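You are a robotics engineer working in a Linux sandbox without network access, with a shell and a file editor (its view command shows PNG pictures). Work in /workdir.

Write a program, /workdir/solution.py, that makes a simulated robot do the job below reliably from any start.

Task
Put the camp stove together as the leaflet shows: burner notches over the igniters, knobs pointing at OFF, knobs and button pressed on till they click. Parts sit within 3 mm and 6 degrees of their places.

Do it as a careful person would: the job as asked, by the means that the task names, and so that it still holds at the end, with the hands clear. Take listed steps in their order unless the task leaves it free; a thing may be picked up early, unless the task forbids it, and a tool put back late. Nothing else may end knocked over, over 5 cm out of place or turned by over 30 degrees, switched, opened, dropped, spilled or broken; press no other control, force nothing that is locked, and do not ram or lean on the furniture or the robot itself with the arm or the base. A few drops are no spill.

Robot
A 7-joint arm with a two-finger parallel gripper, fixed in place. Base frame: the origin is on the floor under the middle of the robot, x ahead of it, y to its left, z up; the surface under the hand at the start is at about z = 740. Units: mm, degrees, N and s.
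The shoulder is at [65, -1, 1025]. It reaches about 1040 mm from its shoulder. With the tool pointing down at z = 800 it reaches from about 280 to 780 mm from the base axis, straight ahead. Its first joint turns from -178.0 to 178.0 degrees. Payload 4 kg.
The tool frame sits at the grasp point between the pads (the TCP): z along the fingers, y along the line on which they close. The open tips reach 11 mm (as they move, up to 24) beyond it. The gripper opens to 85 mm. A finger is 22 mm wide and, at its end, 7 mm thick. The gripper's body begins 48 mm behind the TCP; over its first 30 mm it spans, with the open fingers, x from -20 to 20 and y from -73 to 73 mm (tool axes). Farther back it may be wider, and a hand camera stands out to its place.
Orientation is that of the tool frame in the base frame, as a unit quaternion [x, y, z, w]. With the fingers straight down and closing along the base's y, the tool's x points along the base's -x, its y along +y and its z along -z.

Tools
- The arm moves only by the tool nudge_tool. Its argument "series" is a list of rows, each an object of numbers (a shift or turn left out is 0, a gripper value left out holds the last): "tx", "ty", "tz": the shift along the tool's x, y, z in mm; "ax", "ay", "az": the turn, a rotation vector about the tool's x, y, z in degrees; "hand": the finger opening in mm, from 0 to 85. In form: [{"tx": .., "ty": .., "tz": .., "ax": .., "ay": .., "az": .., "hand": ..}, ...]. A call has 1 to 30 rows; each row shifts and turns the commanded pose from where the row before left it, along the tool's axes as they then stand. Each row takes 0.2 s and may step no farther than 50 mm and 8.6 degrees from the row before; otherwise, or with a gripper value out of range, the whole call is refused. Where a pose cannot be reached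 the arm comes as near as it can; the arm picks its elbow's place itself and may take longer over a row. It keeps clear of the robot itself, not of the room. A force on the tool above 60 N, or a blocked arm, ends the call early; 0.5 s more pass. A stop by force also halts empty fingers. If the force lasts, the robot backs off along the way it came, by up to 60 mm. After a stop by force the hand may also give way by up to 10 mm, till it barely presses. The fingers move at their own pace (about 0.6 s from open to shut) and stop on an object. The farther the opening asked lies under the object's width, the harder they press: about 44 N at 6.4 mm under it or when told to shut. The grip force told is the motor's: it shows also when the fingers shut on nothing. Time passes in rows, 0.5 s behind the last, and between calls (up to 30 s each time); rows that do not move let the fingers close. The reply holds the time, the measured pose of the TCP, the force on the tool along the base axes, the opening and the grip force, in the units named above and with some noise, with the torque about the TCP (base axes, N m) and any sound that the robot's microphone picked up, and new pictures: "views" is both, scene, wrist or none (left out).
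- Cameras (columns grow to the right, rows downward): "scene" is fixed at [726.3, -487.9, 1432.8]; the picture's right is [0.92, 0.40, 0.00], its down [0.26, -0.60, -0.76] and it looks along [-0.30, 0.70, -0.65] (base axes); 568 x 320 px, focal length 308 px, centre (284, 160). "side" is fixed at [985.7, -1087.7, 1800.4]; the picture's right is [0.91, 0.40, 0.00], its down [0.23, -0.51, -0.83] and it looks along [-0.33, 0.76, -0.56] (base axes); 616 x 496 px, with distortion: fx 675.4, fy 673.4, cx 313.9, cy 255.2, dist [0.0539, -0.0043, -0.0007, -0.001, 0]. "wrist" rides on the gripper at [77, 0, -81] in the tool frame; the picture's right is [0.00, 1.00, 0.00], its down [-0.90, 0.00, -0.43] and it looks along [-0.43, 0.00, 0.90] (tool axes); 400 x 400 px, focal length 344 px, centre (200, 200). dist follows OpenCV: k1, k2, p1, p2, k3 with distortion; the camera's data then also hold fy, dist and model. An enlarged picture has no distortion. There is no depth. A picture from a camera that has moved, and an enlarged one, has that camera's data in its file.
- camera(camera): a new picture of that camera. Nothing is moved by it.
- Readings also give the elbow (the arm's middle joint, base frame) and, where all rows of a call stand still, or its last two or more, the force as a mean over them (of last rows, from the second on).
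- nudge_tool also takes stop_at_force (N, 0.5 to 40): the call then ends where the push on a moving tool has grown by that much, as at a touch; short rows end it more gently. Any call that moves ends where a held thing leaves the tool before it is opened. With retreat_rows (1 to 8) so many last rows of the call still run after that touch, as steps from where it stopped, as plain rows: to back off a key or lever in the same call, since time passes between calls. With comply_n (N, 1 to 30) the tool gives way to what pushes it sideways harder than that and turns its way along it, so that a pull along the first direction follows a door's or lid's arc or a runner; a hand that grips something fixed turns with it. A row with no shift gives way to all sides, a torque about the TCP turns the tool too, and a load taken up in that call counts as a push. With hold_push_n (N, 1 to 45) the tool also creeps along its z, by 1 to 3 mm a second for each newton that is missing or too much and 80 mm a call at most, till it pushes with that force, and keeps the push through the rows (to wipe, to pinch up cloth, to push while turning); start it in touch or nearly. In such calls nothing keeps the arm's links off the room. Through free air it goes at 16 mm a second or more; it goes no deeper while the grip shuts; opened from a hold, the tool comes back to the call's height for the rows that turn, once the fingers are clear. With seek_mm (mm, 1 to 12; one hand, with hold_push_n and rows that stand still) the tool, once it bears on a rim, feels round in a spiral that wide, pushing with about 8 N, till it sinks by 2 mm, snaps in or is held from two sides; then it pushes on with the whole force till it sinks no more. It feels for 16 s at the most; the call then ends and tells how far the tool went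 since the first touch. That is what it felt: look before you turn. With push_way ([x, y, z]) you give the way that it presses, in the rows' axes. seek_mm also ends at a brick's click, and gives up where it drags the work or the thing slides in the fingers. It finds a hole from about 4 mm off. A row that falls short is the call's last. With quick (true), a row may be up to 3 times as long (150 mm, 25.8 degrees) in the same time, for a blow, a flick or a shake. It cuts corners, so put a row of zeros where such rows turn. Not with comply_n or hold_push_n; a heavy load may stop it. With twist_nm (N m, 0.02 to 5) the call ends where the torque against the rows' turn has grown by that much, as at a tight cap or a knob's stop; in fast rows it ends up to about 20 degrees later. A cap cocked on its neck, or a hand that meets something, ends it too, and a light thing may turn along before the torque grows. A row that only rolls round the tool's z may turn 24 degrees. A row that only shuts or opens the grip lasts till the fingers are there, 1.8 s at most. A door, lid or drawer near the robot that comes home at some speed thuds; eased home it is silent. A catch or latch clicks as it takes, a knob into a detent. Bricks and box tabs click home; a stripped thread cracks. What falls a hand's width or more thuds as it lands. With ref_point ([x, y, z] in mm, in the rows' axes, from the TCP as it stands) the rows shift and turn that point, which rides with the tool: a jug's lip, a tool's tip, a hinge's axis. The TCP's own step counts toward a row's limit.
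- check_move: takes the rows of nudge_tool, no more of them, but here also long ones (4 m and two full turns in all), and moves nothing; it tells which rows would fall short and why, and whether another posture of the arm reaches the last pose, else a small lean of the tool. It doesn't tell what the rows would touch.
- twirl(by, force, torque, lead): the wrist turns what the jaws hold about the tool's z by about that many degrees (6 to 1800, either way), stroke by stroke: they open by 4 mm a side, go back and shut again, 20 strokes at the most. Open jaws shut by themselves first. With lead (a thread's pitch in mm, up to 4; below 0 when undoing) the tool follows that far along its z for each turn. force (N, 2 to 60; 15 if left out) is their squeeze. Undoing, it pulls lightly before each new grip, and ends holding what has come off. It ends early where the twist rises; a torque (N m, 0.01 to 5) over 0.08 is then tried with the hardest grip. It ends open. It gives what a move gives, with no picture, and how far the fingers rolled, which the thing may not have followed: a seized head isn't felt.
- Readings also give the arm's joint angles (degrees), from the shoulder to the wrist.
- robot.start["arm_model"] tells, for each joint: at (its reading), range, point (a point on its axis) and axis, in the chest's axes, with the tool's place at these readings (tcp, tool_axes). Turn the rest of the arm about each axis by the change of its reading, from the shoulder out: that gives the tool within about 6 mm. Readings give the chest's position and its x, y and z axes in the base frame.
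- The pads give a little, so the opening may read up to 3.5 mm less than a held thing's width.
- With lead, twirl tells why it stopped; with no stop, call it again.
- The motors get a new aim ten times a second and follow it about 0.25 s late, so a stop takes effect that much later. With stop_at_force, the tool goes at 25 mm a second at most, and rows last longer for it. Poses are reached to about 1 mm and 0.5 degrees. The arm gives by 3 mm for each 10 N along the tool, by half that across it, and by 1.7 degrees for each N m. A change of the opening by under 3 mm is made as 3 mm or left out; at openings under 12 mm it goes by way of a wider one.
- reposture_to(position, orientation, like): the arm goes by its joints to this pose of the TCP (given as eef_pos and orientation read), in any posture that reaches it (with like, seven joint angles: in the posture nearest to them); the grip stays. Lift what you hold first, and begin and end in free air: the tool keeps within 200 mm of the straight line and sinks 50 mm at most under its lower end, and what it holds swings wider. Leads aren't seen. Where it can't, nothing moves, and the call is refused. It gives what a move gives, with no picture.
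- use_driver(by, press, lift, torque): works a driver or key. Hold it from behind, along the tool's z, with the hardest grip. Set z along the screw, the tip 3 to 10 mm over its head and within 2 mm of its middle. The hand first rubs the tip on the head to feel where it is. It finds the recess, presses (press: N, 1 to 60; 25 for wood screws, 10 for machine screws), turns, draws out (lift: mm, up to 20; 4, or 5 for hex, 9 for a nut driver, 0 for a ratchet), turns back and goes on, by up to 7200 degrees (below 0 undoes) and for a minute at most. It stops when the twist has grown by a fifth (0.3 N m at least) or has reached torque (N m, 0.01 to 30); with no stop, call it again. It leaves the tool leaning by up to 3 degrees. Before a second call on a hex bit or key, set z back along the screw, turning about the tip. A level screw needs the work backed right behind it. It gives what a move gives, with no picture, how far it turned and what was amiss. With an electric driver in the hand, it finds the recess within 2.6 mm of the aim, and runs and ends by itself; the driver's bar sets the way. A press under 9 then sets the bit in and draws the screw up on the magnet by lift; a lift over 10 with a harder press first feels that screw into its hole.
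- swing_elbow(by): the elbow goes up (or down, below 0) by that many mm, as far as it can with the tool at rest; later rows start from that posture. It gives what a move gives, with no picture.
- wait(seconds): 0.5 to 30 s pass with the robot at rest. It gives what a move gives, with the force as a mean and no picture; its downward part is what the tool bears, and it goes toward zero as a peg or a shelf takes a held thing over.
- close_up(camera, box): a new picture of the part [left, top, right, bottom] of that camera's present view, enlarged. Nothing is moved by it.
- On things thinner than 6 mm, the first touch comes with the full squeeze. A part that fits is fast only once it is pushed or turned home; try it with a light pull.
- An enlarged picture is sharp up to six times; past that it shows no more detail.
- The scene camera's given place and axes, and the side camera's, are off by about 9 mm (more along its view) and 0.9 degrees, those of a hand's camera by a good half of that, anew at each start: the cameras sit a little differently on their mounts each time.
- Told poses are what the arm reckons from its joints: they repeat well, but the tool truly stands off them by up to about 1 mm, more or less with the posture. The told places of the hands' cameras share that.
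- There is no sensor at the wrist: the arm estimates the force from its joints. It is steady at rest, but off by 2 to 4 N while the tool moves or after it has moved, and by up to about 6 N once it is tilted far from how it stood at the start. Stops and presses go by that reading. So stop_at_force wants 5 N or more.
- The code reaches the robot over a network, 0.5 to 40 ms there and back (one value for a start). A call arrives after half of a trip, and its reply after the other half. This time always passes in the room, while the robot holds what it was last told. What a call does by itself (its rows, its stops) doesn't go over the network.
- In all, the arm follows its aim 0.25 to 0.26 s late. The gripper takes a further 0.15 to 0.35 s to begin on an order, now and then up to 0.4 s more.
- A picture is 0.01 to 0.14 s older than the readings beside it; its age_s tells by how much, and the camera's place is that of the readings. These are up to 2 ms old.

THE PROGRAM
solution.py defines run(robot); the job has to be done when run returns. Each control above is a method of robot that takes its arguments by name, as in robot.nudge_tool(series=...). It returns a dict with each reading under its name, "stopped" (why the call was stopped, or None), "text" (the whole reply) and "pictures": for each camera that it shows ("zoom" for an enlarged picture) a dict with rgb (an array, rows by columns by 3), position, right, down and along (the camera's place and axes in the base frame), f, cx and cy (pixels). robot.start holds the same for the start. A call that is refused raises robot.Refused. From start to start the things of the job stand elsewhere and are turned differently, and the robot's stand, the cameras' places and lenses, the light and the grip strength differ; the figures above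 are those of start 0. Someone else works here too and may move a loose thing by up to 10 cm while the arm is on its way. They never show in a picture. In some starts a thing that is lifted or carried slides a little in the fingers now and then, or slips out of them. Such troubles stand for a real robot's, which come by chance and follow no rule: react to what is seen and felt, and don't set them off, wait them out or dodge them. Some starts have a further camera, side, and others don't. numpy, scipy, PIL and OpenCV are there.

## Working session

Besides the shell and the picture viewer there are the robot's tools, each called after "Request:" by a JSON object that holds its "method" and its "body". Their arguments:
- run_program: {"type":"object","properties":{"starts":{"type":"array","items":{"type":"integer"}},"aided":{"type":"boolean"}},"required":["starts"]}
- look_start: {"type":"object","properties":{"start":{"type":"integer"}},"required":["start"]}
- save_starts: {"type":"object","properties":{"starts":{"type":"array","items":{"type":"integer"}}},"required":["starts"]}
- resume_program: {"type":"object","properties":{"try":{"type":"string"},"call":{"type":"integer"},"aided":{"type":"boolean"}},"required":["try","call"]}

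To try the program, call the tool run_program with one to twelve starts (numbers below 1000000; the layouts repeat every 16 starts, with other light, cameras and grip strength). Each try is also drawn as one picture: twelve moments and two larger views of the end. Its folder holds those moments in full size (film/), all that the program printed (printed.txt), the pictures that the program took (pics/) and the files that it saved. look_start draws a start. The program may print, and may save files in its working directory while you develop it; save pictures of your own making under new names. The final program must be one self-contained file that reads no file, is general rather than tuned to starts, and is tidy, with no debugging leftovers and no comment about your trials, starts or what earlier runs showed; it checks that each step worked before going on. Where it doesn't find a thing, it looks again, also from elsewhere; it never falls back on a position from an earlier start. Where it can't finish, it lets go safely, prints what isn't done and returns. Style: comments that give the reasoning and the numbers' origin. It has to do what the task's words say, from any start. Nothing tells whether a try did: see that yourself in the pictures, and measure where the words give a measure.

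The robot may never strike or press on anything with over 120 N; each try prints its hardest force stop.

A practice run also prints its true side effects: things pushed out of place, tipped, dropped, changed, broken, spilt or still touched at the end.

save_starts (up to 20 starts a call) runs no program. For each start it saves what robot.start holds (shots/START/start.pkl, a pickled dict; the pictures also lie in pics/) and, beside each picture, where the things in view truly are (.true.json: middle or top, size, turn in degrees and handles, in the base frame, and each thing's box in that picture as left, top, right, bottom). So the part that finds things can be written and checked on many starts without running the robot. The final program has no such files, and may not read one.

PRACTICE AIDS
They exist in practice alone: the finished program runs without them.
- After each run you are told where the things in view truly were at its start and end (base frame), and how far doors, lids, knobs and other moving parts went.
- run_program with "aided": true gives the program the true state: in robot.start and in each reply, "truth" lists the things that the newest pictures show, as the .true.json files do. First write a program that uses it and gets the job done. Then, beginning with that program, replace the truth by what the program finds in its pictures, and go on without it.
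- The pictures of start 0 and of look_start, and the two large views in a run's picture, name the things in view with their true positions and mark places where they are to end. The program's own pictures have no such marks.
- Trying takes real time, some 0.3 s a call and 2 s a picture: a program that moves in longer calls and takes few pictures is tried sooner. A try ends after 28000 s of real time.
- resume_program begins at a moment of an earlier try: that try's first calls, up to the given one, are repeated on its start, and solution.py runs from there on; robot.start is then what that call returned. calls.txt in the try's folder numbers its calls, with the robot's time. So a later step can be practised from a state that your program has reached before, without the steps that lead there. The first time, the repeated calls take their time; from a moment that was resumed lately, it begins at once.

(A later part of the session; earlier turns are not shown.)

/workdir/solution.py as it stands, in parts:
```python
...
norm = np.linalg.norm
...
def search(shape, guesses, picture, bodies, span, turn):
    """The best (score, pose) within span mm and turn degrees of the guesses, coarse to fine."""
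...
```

```bash
cd /workdir && python - <<'E'
import ast,re,collections
s=open('solution.py').read()
t=ast.parse(s)
names=[]
for n in ast.walk(t):
    if isinstance(n,(ast.FunctionDef,ast.ClassDef)): names.append(n.name)
for n in t.body:
    if isinstance(n,ast.Assign):
        for x in ast.walk(n.targets[0]):
            if isinstance(x,ast.Name): names.append(x.id)
    if isinstance(n,(ast.Import,ast.ImportFrom)):
        for a in n.names: names.append((a.asname or a.name).split('.')[0])
for k in set(names):
    if len(re.findall(r'\b'+k+r'\b',s))<2: print('unused',k)
print([l for l in s.splitlines() if re.search(r'open\(|dbg|debug|TODO|truth|trial|start \d|print\(',l)])
E
sed -n 1,60p solution.py; sed -n 1545,1925p solution.py
```

```text
["                print('%s, try %d: %s' % (name, tried, trouble))", "            print('Given up: %s.' % trouble)", "    print('Not put on: %s.' % ', '.join(missing) if missing else 'The stove is put together.')"]
"""Put the camp stove together in the order of its leaflet.

Drip bowls, burner heads, flame caps, pan supports, knobs, igniter button.

Everything is found by laying edge models of the stove and its parts over pictures of the
hand camera. A held part and its seat are measured from one and the same pose just above
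the seat, so that errors of the arm and of the camera's mount cancel. Each part is felt
home by force and looked at again before the next one is fetched.

Units are mm, degrees, N and s. Poses are 4 x 4 matrices in the robot's base frame.
"""
import copy
import dataclasses
import functools
import heapq
import itertools
import re

import cv2
import numpy as np
from scipy.optimize import least_squares
from scipy.spatial.transform import Rotation


class Trouble(Exception):
    """A step did not work out; the message says what was seen or felt."""


# ---------------------------------------------------------------------------- geometry

UP = np.array([0.0, 0.0, 1.0])
inv = np.linalg.inv
norm = np.linalg.norm


def frame(place=(0, 0, 0), turn=(0, 0, 0)):
    """A pose from a place and a rotation vector."""
    pose = np.eye(4)
    pose[:3, :3] = cv2.Rodrigues(np.radians(np.asarray(turn, float)))[0]
    pose[:3, 3] = place
    return pose


def level(place=(0, 0, 0), yaw=0.0):
    """An upright pose."""
    return frame(place, (0, 0, yaw))


def pointing_down(place, yaw, tilt=0.0):
    """A tool pose with x towards yaw; a tilt swings the fingers to the camera's side."""
    return level(place, yaw) @ np.diag([1.0, -1, -1, 1]) @ frame(turn=(0, tilt, 0))


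def shifted(pose, by):
    return frame(by) @ pose


def carry(pose, points):
    """Points of a pose's own frame, in the frame that the pose is given in."""
    return np.asarray(points, float) @ pose[:3, :3].T + pose[:3, 3]
                        for room, place in spots[:40] for yaw in ALL_ROUND]
    return cheapest(options, lambda put: bench.cost(put, 150),
                    lambda put: bench.crowding(put, part.width + 8, part))


# ----------------------------------------------------------------------------- the job

TRIES = 12  # for each part; standing a toppled one up can take three of them
CLEAR_Z = TABLE_Z + 250  # where the hand ends, well above the 110 mm of the finished stove


def misfit(kind, off):
    """What is wrong with a part that stands at off from its place, or None.

    The task allows 3 mm and 6 degrees. A part that hangs on something is 6 mm or more too
    high at one side, while a single picture tells heights to about 2 mm.
    """
    aside, turned = norm(off[:2, 3]), abs(wrap(yaw_of(off), kind.period)) if kind.period else 0
    high = off[2, 3] + kind.radius * np.sin(np.radians(tilt_of(off)))
    if aside > 2.6 or turned > 4.5 or high > 4.5:
        return 'it sat %.1f mm aside, %.1f mm high and %.1f degrees turned' % (aside, high, turned)
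    return None


class Job:
    """Fetches the parts one by one and puts them on the stove."""

    def __init__(self, robot):
        self.arm = Arm(robot)
        self.bench = Bench(self.arm)
        self.tried = {step: [] for step in STEPS}  # the tool poses that each step has used
        self.placed = {}  # the part that was put on in each step
        self.done = set()  # the steps whose part has been seen to sit rightly

    def persist(self, name, tries, action):
        """Try an action until it works out; a fit that breaks down counts as a failed try."""
        for tried in range(1, tries + 1):
            try:
                return action()
            except (Trouble, self.arm.robot.Refused, ValueError, cv2.error) as trouble:
                print('%s, try %d: %s' % (name, tried, trouble))
        raise Trouble('%s, after %d tries' % (name, tries))

    def prepare(self):
        """Bring the elbow up, find the stove, calibrate on it and note where the parts lie."""
        arm, bench = self.arm, self.bench
        outward = azimuth(arm.pose[:3, 3] - arm.shoulder)
        arm.raise_elbow(pointing_down(arm.pose[:3, 3], outward + 90))
        self.persist('finding the stove', 3, bench.calibrate)
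        self.persist('looking round', 3, lambda: bench.survey(lambda: False))

    # ---- finding a part

    def locate(self, kind, seat):
        """A loose part of a kind, freshly seen.

        One that is lost or has fallen comes first, since it may lie in its twin's way.
        """
        arm, bench = self.arm, self.bench
        home = carry(bench.stove, (*seat, STOVE_TOP))
        for _ in range(4):
            for shift in (0, 70):
                bench.survey(lambda: not bench.lacks(kind), shift)
            fallen = [part for part in bench.loose(kind) if not part.standing]
            if fallen or bench.lacks(kind):
                bench.forget(*fallen)
                part = self.recover(kind, fallen[0].middle if fallen else home)
                if not part.standing:
                    return part
            place = min((part.middle for part in bench.loose(kind)),
                        key=lambda middle: norm(middle - home))
            bench.look(place, 320)
            bench.note(arm.picture())
            near = [part for part in bench.loose(kind) if norm(part.middle - place) < 15]
            if near and self.inspect(near[0], kind.period / 2) > 0.5:
                return near[0]
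            bench.forget(*near)
        raise Trouble('it was not found')

    def recover(self, kind, last):
        """Find a part that may lie anyhow on table or stove, from its last place outwards."""
        arm, bench = self.arm, self.bench
        lookouts = carry(bench.front, [(x, y, 0) for x, y in LOOKOUTS + [LARGE, SMALL]])
        for lookout in [last] + sorted(lookouts, key=lambda place: norm(place - last)):
            bench.look((*lookout[:2], TABLE_Z), 400)
            places = strays(arm.picture(), kind, TABLE_Z + STOVE_TOP / 2, bench.bodies())
            # Near its seat, its outline can be taken for that of what lies under it.
            places += [last] * (lookout is last)
            fits = [fit_anyhow(kind, arm.close_up(place[None], kind.size + 16), place)[0]
                    for place in places
                    if bench.trespass([place]) < 40 and norm((place - arm.shoulder)[:2]) > 200]
            for fit in sorted(fits, key=lambda fit: -fit.quality):
                part = Part(bench, kind, fit.pose, 1.0)
                if fit.quality > 0.35 and self.triangulate(part):
                    bench.parts.append(part)
                    return part
        raise Trouble('it was not found on the table or the stove')

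    def inspect(self, part, turn):
        """Measure a loose part in an enlarged picture, and tell the quality of the match.

        Its height and tilt are known better than one picture tells them and are kept. They
        are set free only to judge the match, which a slight error of scale would spoil.
        """
        shape, bodies = part.kind.shape, self.bench.bodies(part)
        picture = self.arm.close_up(part.points, 9)
        best, axes = Fit(part.pose), inv(part.pose) @ level(part.middle)
        for span in (4, 16):
            _, pose = search(shape, [part.pose], picture, bodies, span, turn)
            fit = refine(shape, pose, [picture], bodies, STANDING, axes=axes)
            fit.quality = refine(shape, fit.pose, [picture], bodies, FREE, (0.6, 0.35)).quality
            best = max(best, fit, key=lambda fit: fit.quality)
            if best.quality > 0.7:
                break
        if best.quality > CHANCE:
            part.pose = best.pose
        return best.quality

    def triangulate(self, part):
        """Measure a part in whatever lie from two sides; False if it is not there.

        From straight above, neither a slight tilt nor which side is up would show well.
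        """
        arm, bench, kind = self.arm, self.bench, part.kind
        bodies, pictures = bench.bodies(part), []
        for spin in (-70, 70):
            bench.look(part.middle, 230 + kind.radius, spin, slant=25)
            pictures.append(arm.close_up(part.middle[None], kind.size + 16))
        fits = [fit_in_views(kind.shape, fit.pose, first, second, bodies)
                for first, second in itertools.permutations(pictures)
                for fit in [Fit(part.pose)] + fit_anyhow(kind, first, part.middle)[:4]]
        fits = [fit for fit in fits if fit.quality > 0.5 and bench.bears(part, fit.pose)]
        if fits:
            part.pose = max(fits, key=lambda fit: fit.quality).pose
            if tilt_of(part.pose) < 6 and part.pose[2, 3] < TABLE_Z + 4:
                part.pose = on_table(part.pose)
        return bool(fits)

    # ---- taking it

    def take(self, part, grip, width):
        """Close the fingers on a width of a part, with the tool at a pose in the part's frame."""
        arm, bench, kind = self.arm, self.bench, part.kind
        planned = part.pose @ grip
        back = UP - planned[2, 1] * planned[:3, 1]  # upwards, between the planes of the pads
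        bench.travel(shifted(planned, back * APPROACH), width + SPARE)
        # Someone may have moved it while the hand was on its way. From so near, edges are
        # seen at a graze and few show clearly, so any match that is better than chance will do.
        there = self.inspect(part, min(6.0, kind.period)) > CHANCE
        target = part.pose @ grip
        if not there or norm(target[:3, 3] - planned[:3, 3]) > 6:
            raise Trouble('it was no longer where it had been seen')
        arm.move(shifted(target, back * (kind.height + 8)), 15)
        if arm.feel(target, 4):
            raise Trouble('the fingers met something on their way down')
        arm.grip(0)
        part.in_hand, part.width = inv(arm.pose) @ part.pose, width
        if width != kind.width:  # pinched askew, it turns until it lies flat between the pads
            part.width = np.clip(arm.opening, min(kind.width, kind.height), width)
        self.check_hold(part)

    def holds(self, part):
        """The pads give, so the opening may read up to 3.5 mm under the width."""
        width, squeeze = part.width, self.arm.reading['gripper_force']
        return max(0.8, width - 4) < self.arm.opening < width + 4 and squeeze > 10

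    def check_hold(self, part):
        if not self.holds(part):
            raise Trouble('the fingers stood at %.1f mm, not at its width' % self.arm.opening)

    # ---- carrying it

    @staticmethod
    def pads(part):
        """The pose of the spot that the pads pinch, in a held part's frame."""
        return inv(part.in_hand) @ frame((0, 0, tip_depth(part.kind.width) - 5))

    def measure_held(self, part):
        """Find out how a part sits between the pads, where it can slide, swing and sag."""
        arm, kind, shape, pads = self.arm, part.kind, part.kind.shape, self.pads(part)
        self.check_hold(part)
        picture, expected = arm.close_up(part.points, 10), part.pose
        best = Fit(expected)

        def likelihood(fit):
            # A head's teeth can pass for its notch, so a turn has to earn its better match.
            return fit.quality - norm(turn_of(inv(expected) @ fit.pose)) / 400

        # A part that is held by a thin wall sags sideways; a disc rolls between the pads.
        sags, rolls = 18 * (kind.width < 4), 24 * (kind.period == 360)
        for slide, sag, swing, roll in ((2, 0, 4, rolls), (3, sags, 6, 0), (10, 0, 30, 0),
                                        (8, sags, 14, rolls)):
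            guesses = [expected @ pads @ frame(turn=(x, y, 0)) @ inv(pads) @ level(yaw=z)
                       for x, y, z in grid(steps(sag, 2), steps(swing, 2), steps(roll, 3))]
            step = max(0.6, slide / 12)
            shifts = grid(steps(slide, step), [0], steps(slide, step)) @ arm.pose[:3, :3].T
            ranked = rank_poses(shape, guesses, shifts, picture, [], step)
            fits = [refine(shape, pose, [picture], [], (3, 0.8, 1.5, 2, 3, 3), windows, axes=pads)
                    for pose in [expected] + [pose for _, pose in ranked[:3]]
                    for windows in ((2, 1.2, 0.6, 0.35, 0.35), (0.8, 0.5, 0.35, 0.35))]
            best = max([best] + fits, key=likelihood)
            if best.quality > 0.68:
                break
        if best.quality < 0.38:
            raise Trouble('it could not be made out in the fingers')
        part.in_hand = inv(arm.pose) @ best.pose

    def aim(self, part, goal, rise=0.0):
        """The tool pose that holds a part rise mm over a goal."""
        return shifted(goal @ inv(part.in_hand), UP * rise)

    def carry_over(self, part, goals, aside=(0,)):
        """Lift a part and carry it over everything to the easiest goal, which is returned."""
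        arm, bench = self.arm, self.bench
        height = bench.carrying_height(part)
        rise = height - part.points[:, 2].min()
        if rise > 2:
            arm.lift(rise, 20)
        self.check_hold(part)
        goal = choose_goal(bench, part, goals)
        if goal is None:
            raise Trouble('the hand could not set it down as it held it')
        over = self.aim(part, goal, height - goal[2, 3])
        back = -level(yaw=yaw_of(over))[:3, 0]
        arm.move(min((arm.within_reach(shifted(over, back * far)) for far in aside),
                     key=lambda pose: min(bench.cost(pose), 99) // 3), 35)
        return goal

    def release(self, part):
        """Open by 4 mm a side, which the fingers have room for at every seat, and rise."""
        arm = self.arm
        part.pose, part.in_hand = part.pose, None
        arm.grip(part.width + 8)
        arm.lift(APPROACH, 12)

    def empty_hand(self):
        """Stand what the hand holds on the table. A lost part stays noted where it fell from."""
        arm, bench, part = self.arm, self.bench, self.bench.held()
        if part is None:
            return
        arm.nudge([{}, {}])
        if self.holds(part):
            put = choose_rest(bench, part)
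            if put is None:
                raise Trouble('there was no free spot to set it down on')
            bench.travel(shifted(put, UP * 25))
            arm.feel(shifted(put, UP * -8), 3)
        self.release(part)

    # ---- putting it on

    def seats(self, kind, seat):
        """All poses in which a kind of part sits rightly on its seat."""
        return [self.bench.stove @ level((*seat, kind.seat_z), yaw)
                for yaw in range(0, 360, kind.period or 15)]

    def put_on(self, part, seat):
        """Bring a held part to its seat, feel it home and let go of it."""
        arm, bench, kind = self.arm, self.bench, part.kind
        # It stops short of the seat at first, so that the camera sees the seat past it.
        self.carry_over(part, self.seats(kind, seat), aside=(40, 20, 0))
        self.measure_held(part)
        bench.track_stove()
        goal = self.carry_over(part, self.seats(kind, seat))
        arm.move(self.aim(part, goal, kind.lead + 8), 12)
        self.measure_held(part)
        arm.clicked = False
        arm.feel(self.aim(part, goal, kind.lead + 3), 4)
        arm.feel(self.aim(part, goal, -3), 2)
        if not self.is_down(part, goal):
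            arm.push(10, seek_mm=4)
            if not self.is_down(part, goal):
                # What lies under it may have been disturbed and is to be looked at again.
                self.done -= set([step for step in STEPS if step in self.done
                                  and step[1] == seat][-1:])
                raise Trouble('it did not go down on to its seat')
        part.on_stove, part.clicked = inv(bench.stove) @ goal, arm.clicked
        self.release(part)

    def press(self, part):
        """Press a part on until it clicks, from above: between the pads it would slide.

        A push that is some 7 mm off its middle tips it and keeps the catch from taking. So
        the fingertips bear evenly and low down: astride a knob's bar, shut on the button.
        """
        arm, bench, options = self.arm, self.bench, []
        opening, top = part.kind.press
        for turn, tilt in grid((90, 270), TILTS):
            pose = pointing_down((0, 0, 0), yaw_of(bench.stove) + turn, tilt)
            # Tilted fingertips bear on their rounded edge, about 6 mm off their middle.
            edge = carry(pose, (-6 * np.sign(tilt), 0, tip_depth(opening)))
            options.append(((tilt / 10) ** 2, shifted(pose, carry(part.pose, UP * top) - edge)))
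        pose = cheapest(options, lambda pose: bench.cost(pose, APPROACH / 2),
                        lambda pose: bench.crowding(pose, opening, part))
        if pose is None:
            raise Trouble('the hand could not get at it to press it')
        bench.travel(shifted(pose, UP * 25), opening)
        arm.feel(shifted(pose, UP * 10), 5)
        arm.feel(pose, 3)
        # Push fits take 30 N at most; the push grows in steps so that it is no harder.
        for force in (14, 20, 26, 32, 38):
            if not arm.clicked:
                arm.push(force)
        arm.lift(APPROACH, 12)
        part.clicked = arm.clicked
        if not part.clicked:
            part.pose, part.on_stove = part.pose, None
            raise Trouble('it did not click')

    def is_down(self, part, goal):
        """Whether a held part has come down, judged at the pads since it may hinge there."""
        self.measure_held(part)
        off, pads = inv(goal) @ part.pose, self.pads(part)[:3, 3]
        return norm(off[:2, 3]) < 3.5 and (carry(off, pads) - pads)[2] < 4.5

    def verify(self, part):
        """Look at a part that has been let go; if it is not in its place it counts as loose."""
        arm, bench, kind, goal = self.arm, self.bench, part.kind, part.on_stove
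        bench.look(part.pose[:3, 3], 240 + kind.radius)
        bench.track_stove()
        home, bodies = part.pose, bench.bodies(part)
        picture = arm.close_up(carry(home, kind.shape.points), 10)
        _, pose = search(kind.shape, [home], picture, bodies, 5, min(10, kind.period))
        fit = refine(kind.shape, pose, [picture], bodies, (5, 5, 2, 1.5, 1.5, 5))
        if fit.quality > 0.5 and not misfit(kind, inv(home) @ fit.pose):
            return
        # Before it is taken off again, two more views have to bear that out.
        part.pose, part.on_stove = fit.pose if fit.quality > 0.5 else home, None
        if not self.triangulate(part):
            raise Trouble('it was not seen in its place')
        if misfit(kind, inv(home) @ part.pose):
            raise Trouble(misfit(kind, inv(home) @ part.pose))
        part.on_stove = goal

    def install(self, step):
        """Get a step's part on to its seat, or just look at it if it is there already."""
        kind, seat = step
        self.done.discard(step)
        self.empty_hand()
        for earlier in STEPS[:STEPS.index(step)]:
            if earlier not in self.done:
                self.install(earlier)
        part = self.placed.get(step)
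        if part is None or part.on_stove is None:
            part = self.locate(kind, seat)
            grip = choose_grasp(self.bench, part, self.seats(kind, seat), self.tried[step])
            if grip is None:
                self.take(part, *choose_pinch(self.bench, part))
                raise Trouble('it has to be stood on a free spot first')
            self.take(part, grip, kind.width)
            self.put_on(part, seat)
            self.placed[step] = part
        if kind.press and not part.clicked:
            self.press(part)
        self.verify(part)
        self.done.add(step)

    def assemble(self):
        """Go through the leaflet's steps."""
        self.prepare()
        # What lies on top is looked at twice, since later steps may have disturbed it.
        for step in STEPS + STEPS[4:]:
            self.persist(step[0].name, TRIES, lambda: self.install(step))

    def withdraw(self):
        """Stand whatever the hand still holds on the table, and lift the hand clear."""
        arm = self.arm
        self.persist('letting go', 3, self.empty_hand)
        arm.lift(max(0, CLEAR_Z - arm.pose[2, 3]))


def run(robot):
    """Do the job, get the hand clear whatever happens, and tell what is left undone."""
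    job = Job(robot)
    for stage in (job.assemble, job.withdraw):
        try:
            stage()
        except (Trouble, robot.Refused) as trouble:
            print('Given up: %s.' % trouble)
    missing = [kind.name for kind, seat in STEPS if (kind, seat) not in job.done]
    print('Not put on: %s.' % ', '.join(missing) if missing else 'The stove is put together.')
```

Request:
{"method": "run_program", "body": {"starts": [237,238,239,240,241,242,243,244,245,246,247,248]}}

```text
start 237: the program ran to its end; ended at 583 s after 377 calls; force stops 0; side effects: none; picture: runs/048_start237/film.png
truly, at the start (base frame, mm): camp stove middle [458.0, 529.0, 782.0], turned -45.0 degrees; large drip bowl middle [-13.0, 713.0, 753.0], turned -154.0 degrees; large burner head middle [151.0, 530.0, 750.0], turned -152.0 degrees; large flame cap middle [292.0, 421.0, 746.0], turned 45.0 degrees; pan support middle [272.0, 817.0, 761.0], turned -57.0 degrees; small drip bowl middle [686.0, 48.0, 753.0], turned -76.0 degrees; small burner head middle [574.0, 288.0, 750.0], turned -121.0 degrees; small flame cap middle [398.0, 271.0, 746.0], turned 115.0 degrees; pan support middle [747.0, 347.0, 761.0], turned -35.0 degrees; stove knob middle [171.0, 698.0, 754.0], turned 3.0 degrees; stove knob middle [641.0, 243.0, 754.0], turned 6.0 degrees; igniter button middle [853.0, 153.0, 749.0], turned -105.0 degrees
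truly, at the end (base frame, mm): camp stove middle [458.0, 529.0, 782.0], turned -45.0 degrees; large drip bowl middle [404.0, 620.0, 807.0], turned -155.0 degrees; large burner head middle [405.0, 621.0, 820.0], turned -45.0 degrees; large flame cap middle [405.0, 621.0, 830.0], turned 60.0 degrees; pan support middle [404.0, 621.0, 831.0], turned -45.0 degrees; small drip bowl middle [551.0, 475.0, 807.0], turned -77.0 degrees; small burner head middle [550.0, 476.0, 820.0], turned -45.0 degrees; small flame cap middle [550.0, 475.0, 830.0], turned 99.0 degrees; pan support middle [551.0, 476.0, 831.0], turned -45.0 degrees; stove knob middle [310.0, 527.0, 827.0], turned -45.0 degrees; stove knob middle [456.0, 381.0, 827.0], turned -46.0 degrees; igniter button middle [383.0, 454.0, 822.0], turned -105.0 degrees
pan support, try 1: a move was stopped: stopped in row 5: the held thing left the tool; the commanded pose is now the measured one
The stove is put together.

start 238: the program ran to its end; ended at 547 s after 364 calls; force stops 0; side effects: none; picture: runs/048_start238/film.png
truly, at the start (base frame, mm): camp stove middle [422.0, 410.0, 782.0], turned -39.0 degrees; large drip bowl middle [-45.0, 635.0, 753.0], turned -97.0 degrees; large burner head middle [106.0, 510.0, 750.0], turned -75.0 degrees; large flame cap middle [149.0, 361.0, 746.0], turned -93.0 degrees; pan support middle [216.0, 743.0, 761.0], turned -65.0 degrees; small drip bowl middle [555.0, -36.0, 753.0], turned 130.0 degrees; small burner head middle [379.0, 163.0, 750.0], turned -54.0 degrees; small flame cap middle [280.0, 244.0, 746.0], turned -75.0 degrees; pan support middle [750.0, 213.0, 761.0], turned 23.0 degrees; stove knob middle [167.0, 568.0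, 754.0], turned 31.0 degrees; stove knob middle [608.0, 112.0, 754.0], turned -105.0 degrees; igniter button middle [717.0, -55.0, 749.0], turned -1.0 degrees
truly, at the end (base frame, mm): camp stove middle [422.0, 410.0, 782.0], turned -39.0 degrees; large drip bowl middle [359.0, 496.0, 807.0], turned -90.0 degrees; large burner head middle [359.0, 496.0, 820.0], turned -40.0 degrees; large flame cap middle [359.0, 497.0, 830.0], turned -87.0 degrees; pan support middle [358.0, 497.0, 831.0], turned -39.0 degrees; small drip bowl middle [519.0, 367.0, 807.0], turned 137.0 degrees; small burner head middle [519.0, 367.0, 820.0], turned -38.0 degrees; small flame cap middle [518.0, 367.0, 830.0], turned -69.0 degrees; pan support middle [518.0, 367.0, 831.0], turned 51.0 degrees; stove knob middle [274.0, 393.0, 827.0], turned -39.0 degrees; stove knob middle [434.0, 263.0, 827.0], turned -41.0 degrees; igniter button middle [354.0, 328.0, 822.0], turned 5.0 degrees
pan support, try 1: it was no longer where it had been seen
The stove is put together.

start 239: the program ran to its end; ended at 494 s after 357 calls; force stops 0; side effects: none; picture: runs/048_start239/film.png
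truly, at the start (base frame, mm): camp stove middle [592.0, 446.0, 782.0], turned -49.0 degrees; large drip bowl middle [125.0, 664.0, 753.0], turned -138.0 degrees; large burner head middle [399.0, 316.0, 750.0], turned 145.0 degrees; large flame cap middle [270.0, 442.0, 746.0], turned -55.0 degrees; pan support middle [350.0, 748.0, 761.0], turned 143.0 degrees; small drip bowl middle [716.0, -12.0, 753.0], turned -10.0 degrees; small burner head middle [449.0, 250.0, 750.0], turned -18.0 degrees; small flame cap middle [676.0, 137.0, 746.0], turned -20.0 degrees; pan support middle [907.0, 162.0, 761.0], turned 45.0 degrees; stove knob middle [302.0, 575.0, 754.0], turned -146.0 degrees; stove knob middle [740.0, 183.0, 754.0], turned -93.0 degrees; igniter button middle [813.0, 91.0, 749.0], turned -65.0 degrees
truly, at the end (base frame, mm): camp stove middle [592.0, 447.0, 782.0], turned -49.0 degrees; large drip bowl middle [545.0, 541.0, 807.0], turned -142.0 degrees; large burner head middle [545.0, 542.0, 820.0], turned -49.0 degrees; large flame cap middle [545.0, 542.0, 830.0], turned 1.0 degrees; pan support middle [545.0, 542.0, 831.0], turned 131.0 degrees; small drip bowl middle [681.0, 387.0, 807.0], turned -16.0 degrees; small burner head middle [680.0, 387.0, 820.0], turned -48.0 degrees; small flame cap middle [680.0, 386.0, 830.0], turned -24.0 degrees; pan support middle [680.0, 386.0, 831.0], turned 41.0 degrees; stove knob middle [444.0, 454.0, 827.0], turned -50.0 degrees; stove knob middle [580.0, 299.0, 827.0], turned -49.0 degrees; igniter button middle [512.0, 376.0, 822.0], turned -65.0 degrees
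The stove is put together.

start 240: the program ran to its end; ended at 496 s after 348 calls; force stops 0; side effects: none; picture: runs/048_start240/film.png
truly, at the start (base frame, mm): camp stove middle [468.0, 401.0, 782.0], turned -43.0 degrees; large drip bowl middle [-22.0, 587.0, 753.0], turned -127.0 degrees; large burner head middle [122.0, 431.0, 750.0], turned 39.0 degrees; large flame cap middle [181.0, 358.0, 746.0], turned -8.0 degrees; pan support middle [276.0, 686.0, 761.0], turned 38.0 degrees; small drip bowl middle [629.0, -50.0, 753.0], turned -90.0 degrees; small burner head middle [343.0, 195.0, 750.0], turned -105.0 degrees; small flame cap middle [461.0, 94.0, 746.0], turned -56.0 degrees; pan support middle [746.0, 202.0, 761.0], turned -33.0 degrees; stove knob middle [193.0, 547.0, 754.0], turned -177.0 degrees; stove knob middle [596.0, 88.0, 754.0], turned -132.0 degrees; igniter button middle [831.0, 45.0, 749.0], turned 158.0 degrees
truly, at the end (base frame, mm): camp stove middle [468.0, 401.0, 782.0], turned -43.0 degrees; large drip bowl middle [411.0, 492.0, 807.0], turned -126.0 degrees; large burner head middle [412.0, 491.0, 820.0], turned -43.0 degrees; large flame cap middle [412.0, 492.0, 830.0], turned -6.0 degrees; pan support middle [411.0, 491.0, 831.0], turned 47.0 degrees; small drip bowl middle [562.0, 350.0, 807.0], turned -88.0 degrees; small burner head middle [562.0, 350.0, 820.0], turned -43.0 degrees; small flame cap middle [562.0, 350.0, 830.0], turned -54.0 degrees; pan support middle [561.0, 350.0, 831.0], turned -44.0 degrees; stove knob middle [320.0, 395.0, 827.0], turned -45.0 degrees; stove knob middle [470.0, 253.0, 827.0], turned -45.0 degrees; igniter button middle [395.0, 324.0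, 822.0], turned 163.0 degrees
The stove is put together.

start 241: the program ran to its end; ended at 507 s after 354 calls; force stops 0; side effects: none; picture: runs/048_start241/film.png
truly, at the start (base frame, mm): camp stove middle [410.0, 497.0, 782.0], turned -47.0 degrees; large drip bowl middle [-117.0, 651.0, 753.0], turned -137.0 degrees; large burner head middle [166.0, 426.0, 750.0], turned -163.0 degrees; large flame cap middle [45.0, 500.0, 746.0], turned 110.0 degrees; pan support middle [147.0, 761.0, 761.0], turned -57.0 degrees; small drip bowl middle [508.0, 54.0, 753.0], turned -86.0 degrees; small burner head middle [737.0, 66.0, 750.0], turned -19.0 degrees; small flame cap middle [410.0, 224.0, 746.0], turned 147.0 degrees; pan support middle [704.0, 271.0, 761.0], turned -35.0 degrees; stove knob middle [37.0, 644.0, 754.0], turned 68.0 degrees; stove knob middle [521.0, 213.0, 754.0], turned 148.0 degrees; igniter button middle [614.0, -30.0, 749.0], turned -1.0 degrees
truly, at the end (base frame, mm): camp stove middle [410.0, 497.0, 782.0], turned -47.0 degrees; large drip bowl middle [359.0, 591.0, 807.0], turned -139.0 degrees; large burner head middle [359.0, 591.0, 820.0], turned -48.0 degrees; large flame cap middle [359.0, 591.0, 830.0], turned 108.0 degrees; pan support middle [359.0, 591.0, 831.0], turned -47.0 degrees; small drip bowl middle [499.0, 440.0, 807.0], turned -88.0 degrees; small burner head middle [499.0, 440.0, 820.0], turned -47.0 degrees; small flame cap middle [500.0, 439.0, 830.0], turned 145.0 degrees; pan support middle [499.0, 441.0, 831.0], turned -47.0 degrees; stove knob middle [261.0, 500.0, 827.0], turned -49.0 degrees; stove knob middle [402.0, 349.0, 827.0], turned -48.0 degrees; igniter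 button middle [332.0, 425.0, 822.0], turned -4.0 degrees
knob, try 1: a move was stopped: stopped in row 2: the held thing left the tool; the commanded pose is now the measured one
The stove is put together.

start 242: the program ran to its end; ended at 488 s after 346 calls; force stops 0; side effects: none; picture: runs/048_start242/film.png
truly, at the start (base frame, mm): camp stove middle [435.0, 445.0, 782.0], turned -50.0 degrees; large drip bowl middle [-51.0, 625.0, 753.0], turned 152.0 degrees; large burner head middle [91.0, 451.0, 750.0], turned 36.0 degrees; large flame cap middle [185.0, 577.0, 746.0], turned -42.0 degrees; pan support middle [164.0, 777.0, 761.0], turned 49.0 degrees; small drip bowl middle [597.0, -18.0, 753.0], turned -49.0 degrees; small burner head middle [433.0, 146.0, 750.0], turned -17.0 degrees; small flame cap middle [320.0, 228.0, 746.0], turned 180.0 degrees; pan support middle [754.0, 206.0, 761.0], turned 21.0 degrees; stove knob middle [93.0, 556.0, 754.0], turned -13.0 degrees; stove knob middle [679.0, 44.0, 754.0], turned -44.0 degrees; igniter button middle [720.0, -29.0, 749.0], turned 48.0 degrees
truly, at the end (base frame, mm): camp stove middle [435.0, 445.0, 782.0], turned -50.0 degrees; large drip bowl middle [388.0, 542.0, 807.0], turned 148.0 degrees; large burner head middle [389.0, 542.0, 820.0], turned -50.0 degrees; large flame cap middle [389.0, 542.0, 830.0], turned -47.0 degrees; pan support middle [389.0, 541.0, 831.0], turned 40.0 degrees; small drip bowl middle [522.0, 384.0, 807.0], turned -55.0 degrees; small burner head middle [521.0, 383.0, 820.0], turned -50.0 degrees; small flame cap middle [522.0, 383.0, 830.0], turned 174.0 degrees; pan support middle [522.0, 383.0, 831.0], turned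 40.0 degrees; stove knob middle [287.0, 456.0, 827.0], turned -49.0 degrees; stove knob middle [419.0, 298.0, 827.0], turned -52.0 degrees; igniter button middle [353.0, 377.0, 822.0], turned 43.0 degrees
The stove is put together.

start 243: the program ran to its end; ended at 501 s after 351 calls; force stops 0; side effects: none; picture: runs/048_start243/film.png
truly, at the start (base frame, mm): camp stove middle [494.0, 423.0, 782.0], turned -45.0 degrees; large drip bowl middle [55.0, 620.0, 753.0], turned 8.0 degrees; large burner head middle [195.0, 401.0, 750.0], turned -29.0 degrees; large flame cap middle [167.0, 518.0, 746.0], turned -57.0 degrees; pan support middle [321.0, 724.0, 761.0], turned 152.0 degrees; small drip bowl middle [626.0, 16.0, 753.0], turned 52.0 degrees; small burner head middle [523.0, 84.0, 750.0], turned 115.0 degrees; small flame cap middle [286.0, 353.0, 746.0], turned 167.0 degrees; pan support middle [781.0, 237.0, 761.0], turned -33.0 degrees; stove knob middle [254.0, 548.0, 754.0], turned -56.0 degrees; stove knob middle [632.0, 177.0, 754.0], turned -87.0 degrees; igniter button middle [823.0, -12.0, 749.0], turned 117.0 degrees
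truly, at the end (base frame, mm): camp stove middle [494.0, 423.0, 782.0], turned -45.0 degrees; large drip bowl middle [439.0, 515.0, 807.0], turned 8.0 degrees; large burner head middle [440.0, 515.0, 820.0], turned -46.0 degrees; large flame cap middle [439.0, 515.0, 830.0], turned -57.0 degrees; pan support middle [440.0, 515.0, 831.0], turned 135.0 degrees; small drip bowl middle [585.0, 370.0, 807.0], turned 51.0 degrees; small burner head middle [586.0, 370.0, 820.0], turned -44.0 degrees; small flame cap middle [586.0, 370.0, 830.0], turned 167.0 degrees; pan support middle [585.0, 370.0, 831.0], turned -45.0 degrees; stove knob middle [346.0, 421.0, 827.0], turned -45.0 degrees; stove knob middle [491.0, 275.0, 827.0], turned -43.0 degrees; igniter button middle [419.0, 348.0, 822.0], turned 118.0 degrees
The stove is put together.

start 244: the program ran to its end; ended at 553 s after 365 calls; force stops 0; side effects: none; picture: runs/048_start244/film.png
truly, at the start (base frame, mm): camp stove middle [600.0, 427.0, 782.0], turned -39.0 degrees; large drip bowl middle [93.0, 614.0, 753.0], turned 134.0 degrees; large burner head middle [291.0, 366.0, 750.0], turned 136.0 degrees; large flame cap middle [266.0, 581.0, 746.0], turned 74.0 degrees; pan support middle [340.0, 737.0, 761.0], turned -48.0 degrees; small drip bowl middle [682.0, 0.0, 753.0], turned 133.0 degrees; small burner head middle [537.0, 91.0, 750.0], turned 23.0 degrees; small flame cap middle [444.0, 237.0, 746.0], turned 116.0 degrees; pan support middle [881.0, 202.0, 761.0], turned 136.0 degrees; stove knob middle [195.0, 690.0, 754.0], turned 108.0 degrees; stove knob middle [753.0, 99.0, 754.0], turned -86.0 degrees; igniter button middle [808.0, -52.0, 749.0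], turned -59.0 degrees
truly, at the end (base frame, mm): camp stove middle [600.0, 427.0, 782.0], turned -39.0 degrees; large drip bowl middle [536.0, 512.0, 807.0], turned 140.0 degrees; large burner head middle [536.0, 512.0, 820.0], turned -39.0 degrees; large flame cap middle [537.0, 512.0, 830.0], turned 81.0 degrees; pan support middle [536.0, 512.0, 831.0], turned -39.0 degrees; small drip bowl middle [698.0, 384.0, 807.0], turned 126.0 degrees; small burner head middle [698.0, 384.0, 820.0], turned -39.0 degrees; small flame cap middle [698.0, 384.0, 830.0], turned 168.0 degrees; pan support middle [698.0, 383.0, 831.0], turned 141.0 degrees; stove knob middle [453.0, 408.0, 827.0], turned -39.0 degrees; stove knob middle [614.0, 280.0, 827.0], turned -39.0 degrees; igniter button middle [534.0, 344.0, 822.0], turned -52.0 degrees
The stove is put together.

start 245: the program ran to its end; ended at 503 s after 360 calls; force stops 0; side effects: none; picture: runs/048_start245/film.png
truly, at the start (base frame, mm): camp stove middle [542.0, -53.0, 782.0], turned -89.0 degrees; large drip bowl middle [412.0, 435.0, 753.0], turned 3.0 degrees; large burner head middle [368.0, 231.0, 750.0], turned -106.0 degrees; large flame cap middle [343.0, 64.0, 746.0], turned 100.0 degrees; pan support middle [628.0, 293.0, 761.0], turned -109.0 degrees; small drip bowl middle [356.0, -495.0, 753.0], turned -115.0 degrees; small burner head middle [340.0, -151.0, 750.0], turned -30.0 degrees; small flame cap middle [334.0, -65.0, 746.0], turned 19.0 degrees; pan support middle [616.0, -430.0, 761.0], turned -83.0 degrees; stove knob middle [474.0, 223.0, 754.0], turned -51.0 degrees; stove knob middle [452.0, -344.0, 754.0], turned -127.0 degrees; igniter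 button middle [490.0, -490.0, 749.0], turned -177.0 degrees
truly, at the end (base frame, mm): camp stove middle [542.0, -53.0, 782.0], turned -89.0 degrees; large drip bowl middle [567.0, 52.0, 807.0], turned 4.0 degrees; large burner head middle [568.0, 51.0, 820.0], turned -90.0 degrees; large flame cap middle [567.0, 51.0, 830.0], turned 104.0 degrees; pan support middle [568.0, 51.0, 831.0], turned -89.0 degrees; small drip bowl middle [570.0, -155.0, 807.0], turned -114.0 degrees; small burner head middle [570.0, -156.0, 820.0], turned -89.0 degrees; small flame cap middle [569.0, -155.0, 830.0], turned 20.0 degrees; pan support middle [570.0, -155.0, 831.0], turned -89.0 degrees; stove knob middle [434.0, 49.0, 827.0], turned -90.0 degrees; stove knob middle [437.0, -157.0, 827.0], turned -89.0 degrees; igniter button middle [435.0, -54.0, 822.0], turned -176.0 degrees
large flame cap, try 1: it was no longer where it had been seen
The stove is put together.

start 246: the program ran to its end; ended at 488 s after 345 calls; force stops 0; side effects: none; picture: runs/048_start246/film.png
truly, at the start (base frame, mm): camp stove middle [537.0, 358.0, 782.0], turned -45.0 degrees; large drip bowl middle [63.0, 484.0, 753.0], turned -136.0 degrees; large burner head middle [306.0, 278.0, 750.0], turned 107.0 degrees; large flame cap middle [166.0, 588.0, 746.0], turned 54.0 degrees; pan support middle [295.0, 681.0, 761.0], turned 42.0 degrees; small drip bowl middle [621.0, -17.0, 753.0], turned 141.0 degrees; small burner head middle [451.0, 176.0, 750.0], turned 156.0 degrees; small flame cap middle [499.0, 121.0, 746.0], turned -159.0 degrees; pan support middle [903.0, 60.0, 761.0], turned -47.0 degrees; stove knob middle [254.0, 439.0, 754.0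], turned 132.0 degrees; stove knob middle [759.0, 102.0, 754.0], turned 115.0 degrees; igniter button middle [774.0, 10.0, 749.0], turned -152.0 degrees
truly, at the end (base frame, mm): camp stove middle [537.0, 358.0, 782.0], turned -45.0 degrees; large drip bowl middle [482.0, 450.0, 807.0], turned -136.0 degrees; large burner head middle [482.0, 450.0, 820.0], turned -45.0 degrees; large flame cap middle [482.0, 450.0, 830.0], turned 54.0 degrees; pan support middle [483.0, 449.0, 831.0], turned 45.0 degrees; small drip bowl middle [629.0, 303.0, 807.0], turned 139.0 degrees; small burner head middle [629.0, 304.0, 820.0], turned -45.0 degrees; small flame cap middle [628.0, 305.0, 830.0], turned -159.0 degrees; pan support middle [629.0, 304.0, 831.0], turned -45.0 degrees; stove knob middle [389.0, 355.0, 827.0], turned -44.0 degrees; stove knob middle [535.0, 210.0, 827.0], turned -48.0 degrees; igniter button middle [462.0, 282.0, 822.0], turned -151.0 degrees
The stove is put together.

start 247: the program ran to its end; ended at 590 s after 376 calls; force stops 0; side effects: none; picture: runs/048_start247/film.png
truly, at the start (base frame, mm): camp stove middle [490.0, 491.0, 782.0], turned -46.0 degrees; large drip bowl middle [76.0, 679.0, 753.0], turned -41.0 degrees; large burner head middle [152.0, 499.0, 750.0], turned 156.0 degrees; large flame cap middle [260.0, 375.0, 746.0], turned 24.0 degrees; pan support middle [275.0, 761.0, 761.0], turned -54.0 degrees; small drip bowl middle [580.0, 58.0, 753.0], turned -25.0 degrees; small burner head middle [494.0, 140.0, 750.0], turned 85.0 degrees; small flame cap middle [391.0, 283.0, 746.0], turned -100.0 degrees; pan support middle [791.0, 260.0, 761.0], turned -54.0 degrees; stove knob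 middle [209.0, 602.0, 754.0], turned 117.0 degrees; stove knob middle [604.0, 193.0, 754.0], turned -111.0 degrees; igniter button middle [834.0, 98.0, 749.0], turned 37.0 degrees
truly, at the end (base frame, mm): camp stove middle [490.0, 491.0, 782.0], turned -46.0 degrees; large drip bowl middle [436.0, 583.0, 807.0], turned -42.0 degrees; large burner head middle [437.0, 584.0, 820.0], turned -46.0 degrees; large flame cap middle [437.0, 583.0, 830.0], turned 68.0 degrees; pan support middle [437.0, 584.0, 831.0], turned -46.0 degrees; small drip bowl middle [580.0, 435.0, 807.0], turned -27.0 degrees; small burner head middle [581.0, 436.0, 820.0], turned -45.0 degrees; small flame cap middle [581.0, 436.0, 830.0], turned -101.0 degrees; pan support middle [581.0, 436.0, 831.0], turned -46.0 degrees; stove knob middle [342.0, 491.0, 827.0], turned -45.0 degrees; stove knob middle [485.0, 343.0, 827.0], turned -46.0 degrees; igniter button middle [413.0, 417.0, 822.0], turned 35.0 degrees
pan support, try 1: a move was stopped: stopped in row 7: the held thing left the tool; the commanded pose is now the measured one
pan support, try 1: it was no longer where it had been seen
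The stove is put together.

start 248: the program ran to its end; ended at 539 s after 389 calls; force stops 0; side effects: none; picture: runs/048_start248/film.png
truly, at the start (base frame, mm): camp stove middle [529.0, 464.0, 782.0], turned 132.0 degrees; large drip bowl middle [57.0, 682.0, 753.0], turned -148.0 degrees; large burner head middle [211.0, 476.0, 750.0], turned -71.0 degrees; large flame cap middle [273.0, 580.0, 746.0], turned -49.0 degrees; pan support middle [289.0, 787.0, 761.0], turned 43.0 degrees; small drip bowl middle [757.0, -4.0, 753.0], turned -132.0 degrees; small burner head middle [343.0, 321.0, 750.0], turned 179.0 degrees; small flame cap middle [427.0, 252.0, 746.0], turned 29.0 degrees; pan support middle [877.0, 213.0, 761.0], turned 51.0 degrees; stove knob middle [200.0, 628.0, 754.0], turned 2.0 degrees; stove knob middle [662.0, 184.0, 754.0], turned 58.0 degrees; igniter button middle [684.0, 61.0, 749.0], turned 118.0 degrees
truly, at the end (base frame, mm): camp stove middle [529.0, 464.0, 782.0], turned 132.0 degrees; large drip bowl middle [580.0, 370.0, 807.0], turned -151.0 degrees; large burner head middle [579.0, 370.0, 820.0], turned 132.0 degrees; large flame cap middle [580.0, 370.0, 830.0], turned -51.0 degrees; pan support middle [441.0, 523.0, 831.0], turned 42.0 degrees; small drip bowl middle [441.0, 521.0, 807.0], turned -134.0 degrees; small burner head middle [440.0, 522.0, 820.0], turned 133.0 degrees; small flame cap middle [440.0, 523.0, 830.0], turned 26.0 degrees; pan support middle [580.0, 370.0, 831.0], turned 42.0 degrees; stove knob middle [539.0, 612.0, 827.0], turned 132.0 degrees; stove knob middle [677.0, 460.0, 827.0], turned 132.0 degrees; igniter button middle [608.0, 536.0, 822.0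], turned 115.0 degrees; stove leaflet middle [553.0, 884.0, 873.0], turned -38.0 degrees; press leaflet middle [920.0, 510.0, 873.0], turned 135.0 degrees
knob, try 1: it did not click
The stove is put together.
```

```bash
cd /workdir && cp solution.py /tmp/solution_048.py; cat dev/score.py | head -50; ls runs/048_start248; for s in 237 238 239 240 241 242 243 244 245 246 247 248; do echo -n "$s: "; grep -ci click runs/048_start$s/calls.txt; done; grep -n -i -E "click|thud" runs/048_start248/calls.txt | cut -c1-260; tail -5 runs/048_start248/calls.txt | cut -c1-300
```

```text
"""Summarise dev logs of the given run folders."""
import sys,re,glob
for d in sys.argv[1:]:
    L=open(d+'/log.txt').read().split('\n')
    q=[(float(re.search(r'q=([0-9.]+)',l).group(1)),l.split()[1],l.split()[2]) for l in L if l.startswith('      fit ')]
    print(d[5:],'low:',' '.join(f'{n}:{c}:{v}' for v,n,c in q if v<0.62), '| tri',sum('triangulate t' in l for l in L),'seek',sum('seek_mm' in l for l in L))
calls.txt
film
film.png
pics
printed.txt
solution.py
237: 0
238: 0
239: 0
240: 0
241: 0
242: 0
243: 0
244: 0
245: 0
246: 0
247: 0
248: 0
385 535.1 s close_up
386 537.5 s nudge_tool
387 537.6 s camera
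388 537.6 s close_up
389 538.6 s nudge_tool
```

View /workdir/runs/048_start248/film.png

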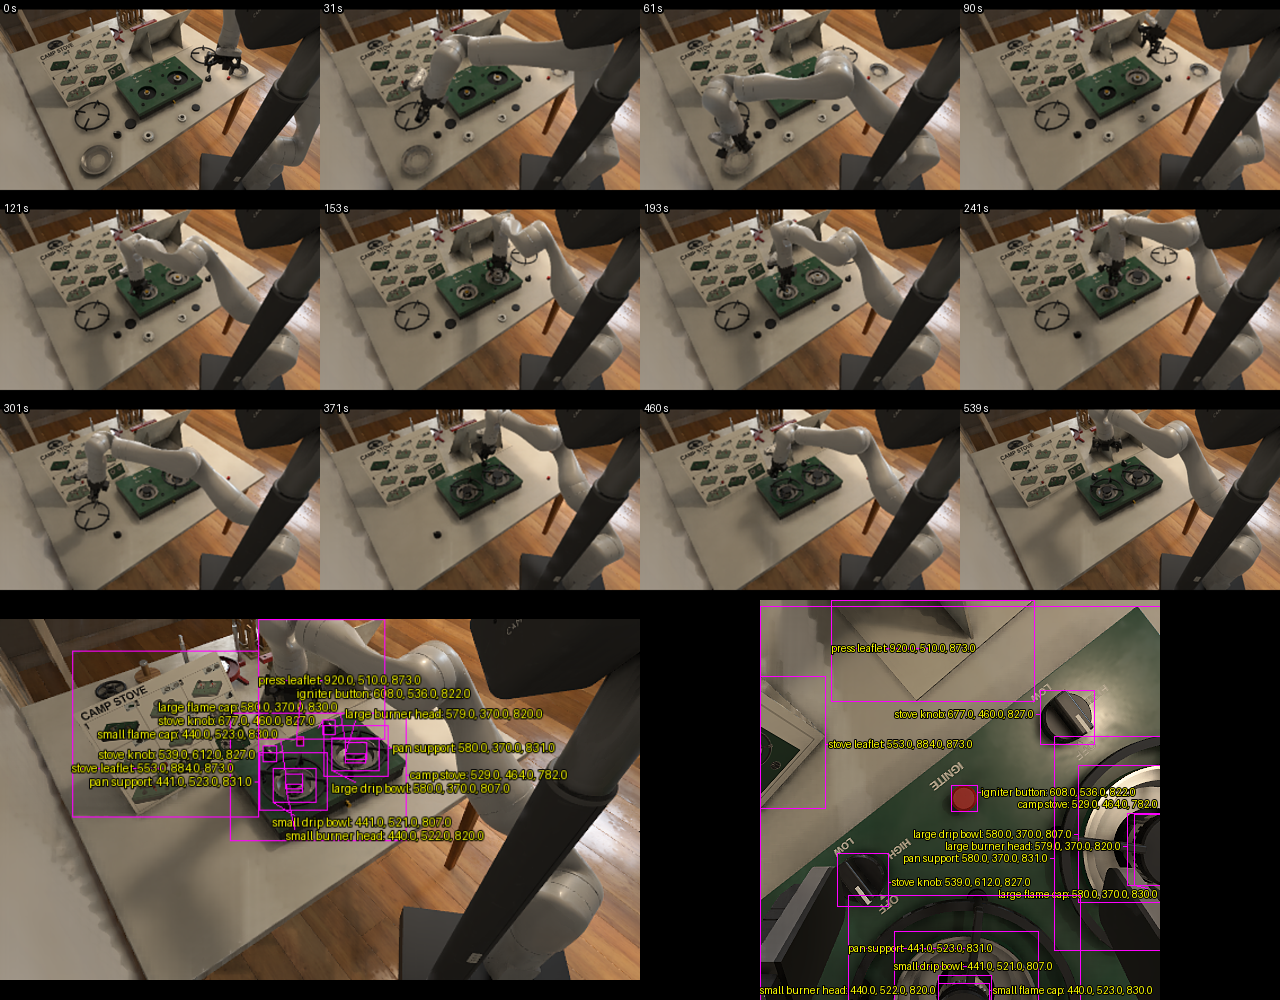

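```bash
cd /workdir && cat > /tmp/chk.py <<'E'
import numpy as np, importlib.util
sp=importlib.util.spec_from_file_location('s','solution.py'); s=importlib.util.module_from_spec(sp); sp.loader.exec_module(s)
seats=[np.array(st[1]) for st in s.STEPS]; print([(k.name,tuple(p)) for k,p in s.STEPS])
# stove; bowl L, head L, cap L, support, bowl S, head S, cap S, support, knob, knob, button  (x, y, yaw)
R={237:[(458,529,-45),(404,620),(405,621,-45),(405,621),(404,621,-45),(551,475),(550,476,-45),(550,475),(551,476,-45),(310,527,-45),(456,381,-46),(383,454)],
238:[(422,410,-39),(359,496),(359,496,-40),(359,497),(358,497,-39),(519,367),(519,367,-38),(518,367),(518,367,51),(274,393,-39),(434,263,-41),(354,328)],
239:[(592,447,-49),(545,541),(545,542,-49),(545,542),(545,542,131),(681,387),(680,387,-48),(680,386),(680,386,41),(444,454,-50),(580,299,-49),(512,376)],
240:[(468,401,-43),(411,492),(412,491,-43),(412,492),(411,491,47),(562,350),(562,350,-43),(562,350),(561,350,-44),(320,395,-45),(470,253,-45),(395,324)],
241:[(410,497,-47),(359,591),(359,591,-48),(359,591),(359,591,-47),(499,440),(499,440,-47),(500,439),(499,441,-47),(261,500,-49),(402,349,-48),(332,425)],
242:[(435,445,-50),(388,542),(389,542,-50),(389,542),(389,541,40),(522,384),(521,383,-50),(522,383),(522,383,40),(287,456,-49),(419,298,-52),(353,377)],
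243:[(494,423,-45),(439,515),(440,515,-46),(439,515),(440,515,135),(585,370),(586,370,-44),(586,370),(585,370,-45),(346,421,-45),(491,275,-43),(419,348)],
244:[(600,427,-39),(536,512),(536,512,-39),(537,512),(536,512,-39),(698,384),(698,384,-39),(698,384),(698,383,141),(453,408,-39),(614,280,-39),(534,344)],
245:[(542,-53,-89),(567,52),(568,51,-90),(567,51),(568,51,-89),(570,-155),(570,-156,-89),(569,-155),(570,-155,-89),(434,49,-90),(437,-157,-89),(435,-54)],
246:[(537,358,-45),(482,450),(482,450,-45),(482,450),(483,449,45),(629,303),(629,304,-45),(628,305),(629,304,-45),(389,355,-44),(535,210,-48),(462,282)],
247:[(490,491,-46),(436,583),(437,584,-46),(437,583),(437,584,-46),(580,435),(581,436,-45),(581,436),(581,436,-46),(342,491,-45),(485,343,-46),(413,417)],
248:[(529,464,132),(580,370),(579,370,132),(580,370),(441,523,42),(441,521),(440,522,133),(440,523),(580,370,42),(539,612,132),(677,460,132),(608,536)]}
for k,r in R.items():
    x,y,a=r[0]; c,sn=np.cos(np.radians(a)),np.sin(np.radians(a))
    e=[];t=[]
    for i,p in enumerate(r[1:],1):
        d=np.array([c*(p[0]-x)+sn*(p[1]-y),-sn*(p[0]-x)+c*(p[1]-y)])
        e.append(min(np.linalg.norm(d-q) for q in seats))
        if len(p)==3:
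            per=90 if i in(4,8) else 360
            t.append(abs((p[2]-a+per/2)%per-per/2))
    print(k,'worst mm %.1f'%max(e),'worst deg',max(t))
E
python /tmp/chk.py; cmp solution.py runs/048_start248/solution.py && echo same file as tried
```

```text
[('large drip bowl', (-103.0, 35.0)), ('small drip bowl', (103.0, 35.0)), ('large burner head', (-103.0, 35.0)), ('small burner head', (103.0, 35.0)), ('large flame cap', (-103.0, 35.0)), ('small flame cap', (103.0, 35.0)), ('pan support', (-103.0, 35.0)), ('pan support', (103.0, 35.0)), ('knob', (-103.0, -98.0)), ('knob', (103.0, -98.0)), ('igniter button', (0.0, -98.0))]
237 worst mm 8.8 worst deg 1.0
238 worst mm 8.8 worst deg 2.0
239 worst mm 9.1 worst deg 1.0
240 worst mm 8.9 worst deg 2.0
241 worst mm 9.0 worst deg 2.0
242 worst mm 9.0 worst deg 2.0
243 worst mm 8.9 worst deg 2.0
244 worst mm 9.3 worst deg 0.0
245 worst mm 9.8 worst deg 1.0
246 worst mm 8.9 worst deg 3.0
247 worst mm 10.0 worst deg 1.0
248 worst mm 10.1 worst deg 1.0
same file as tried
```

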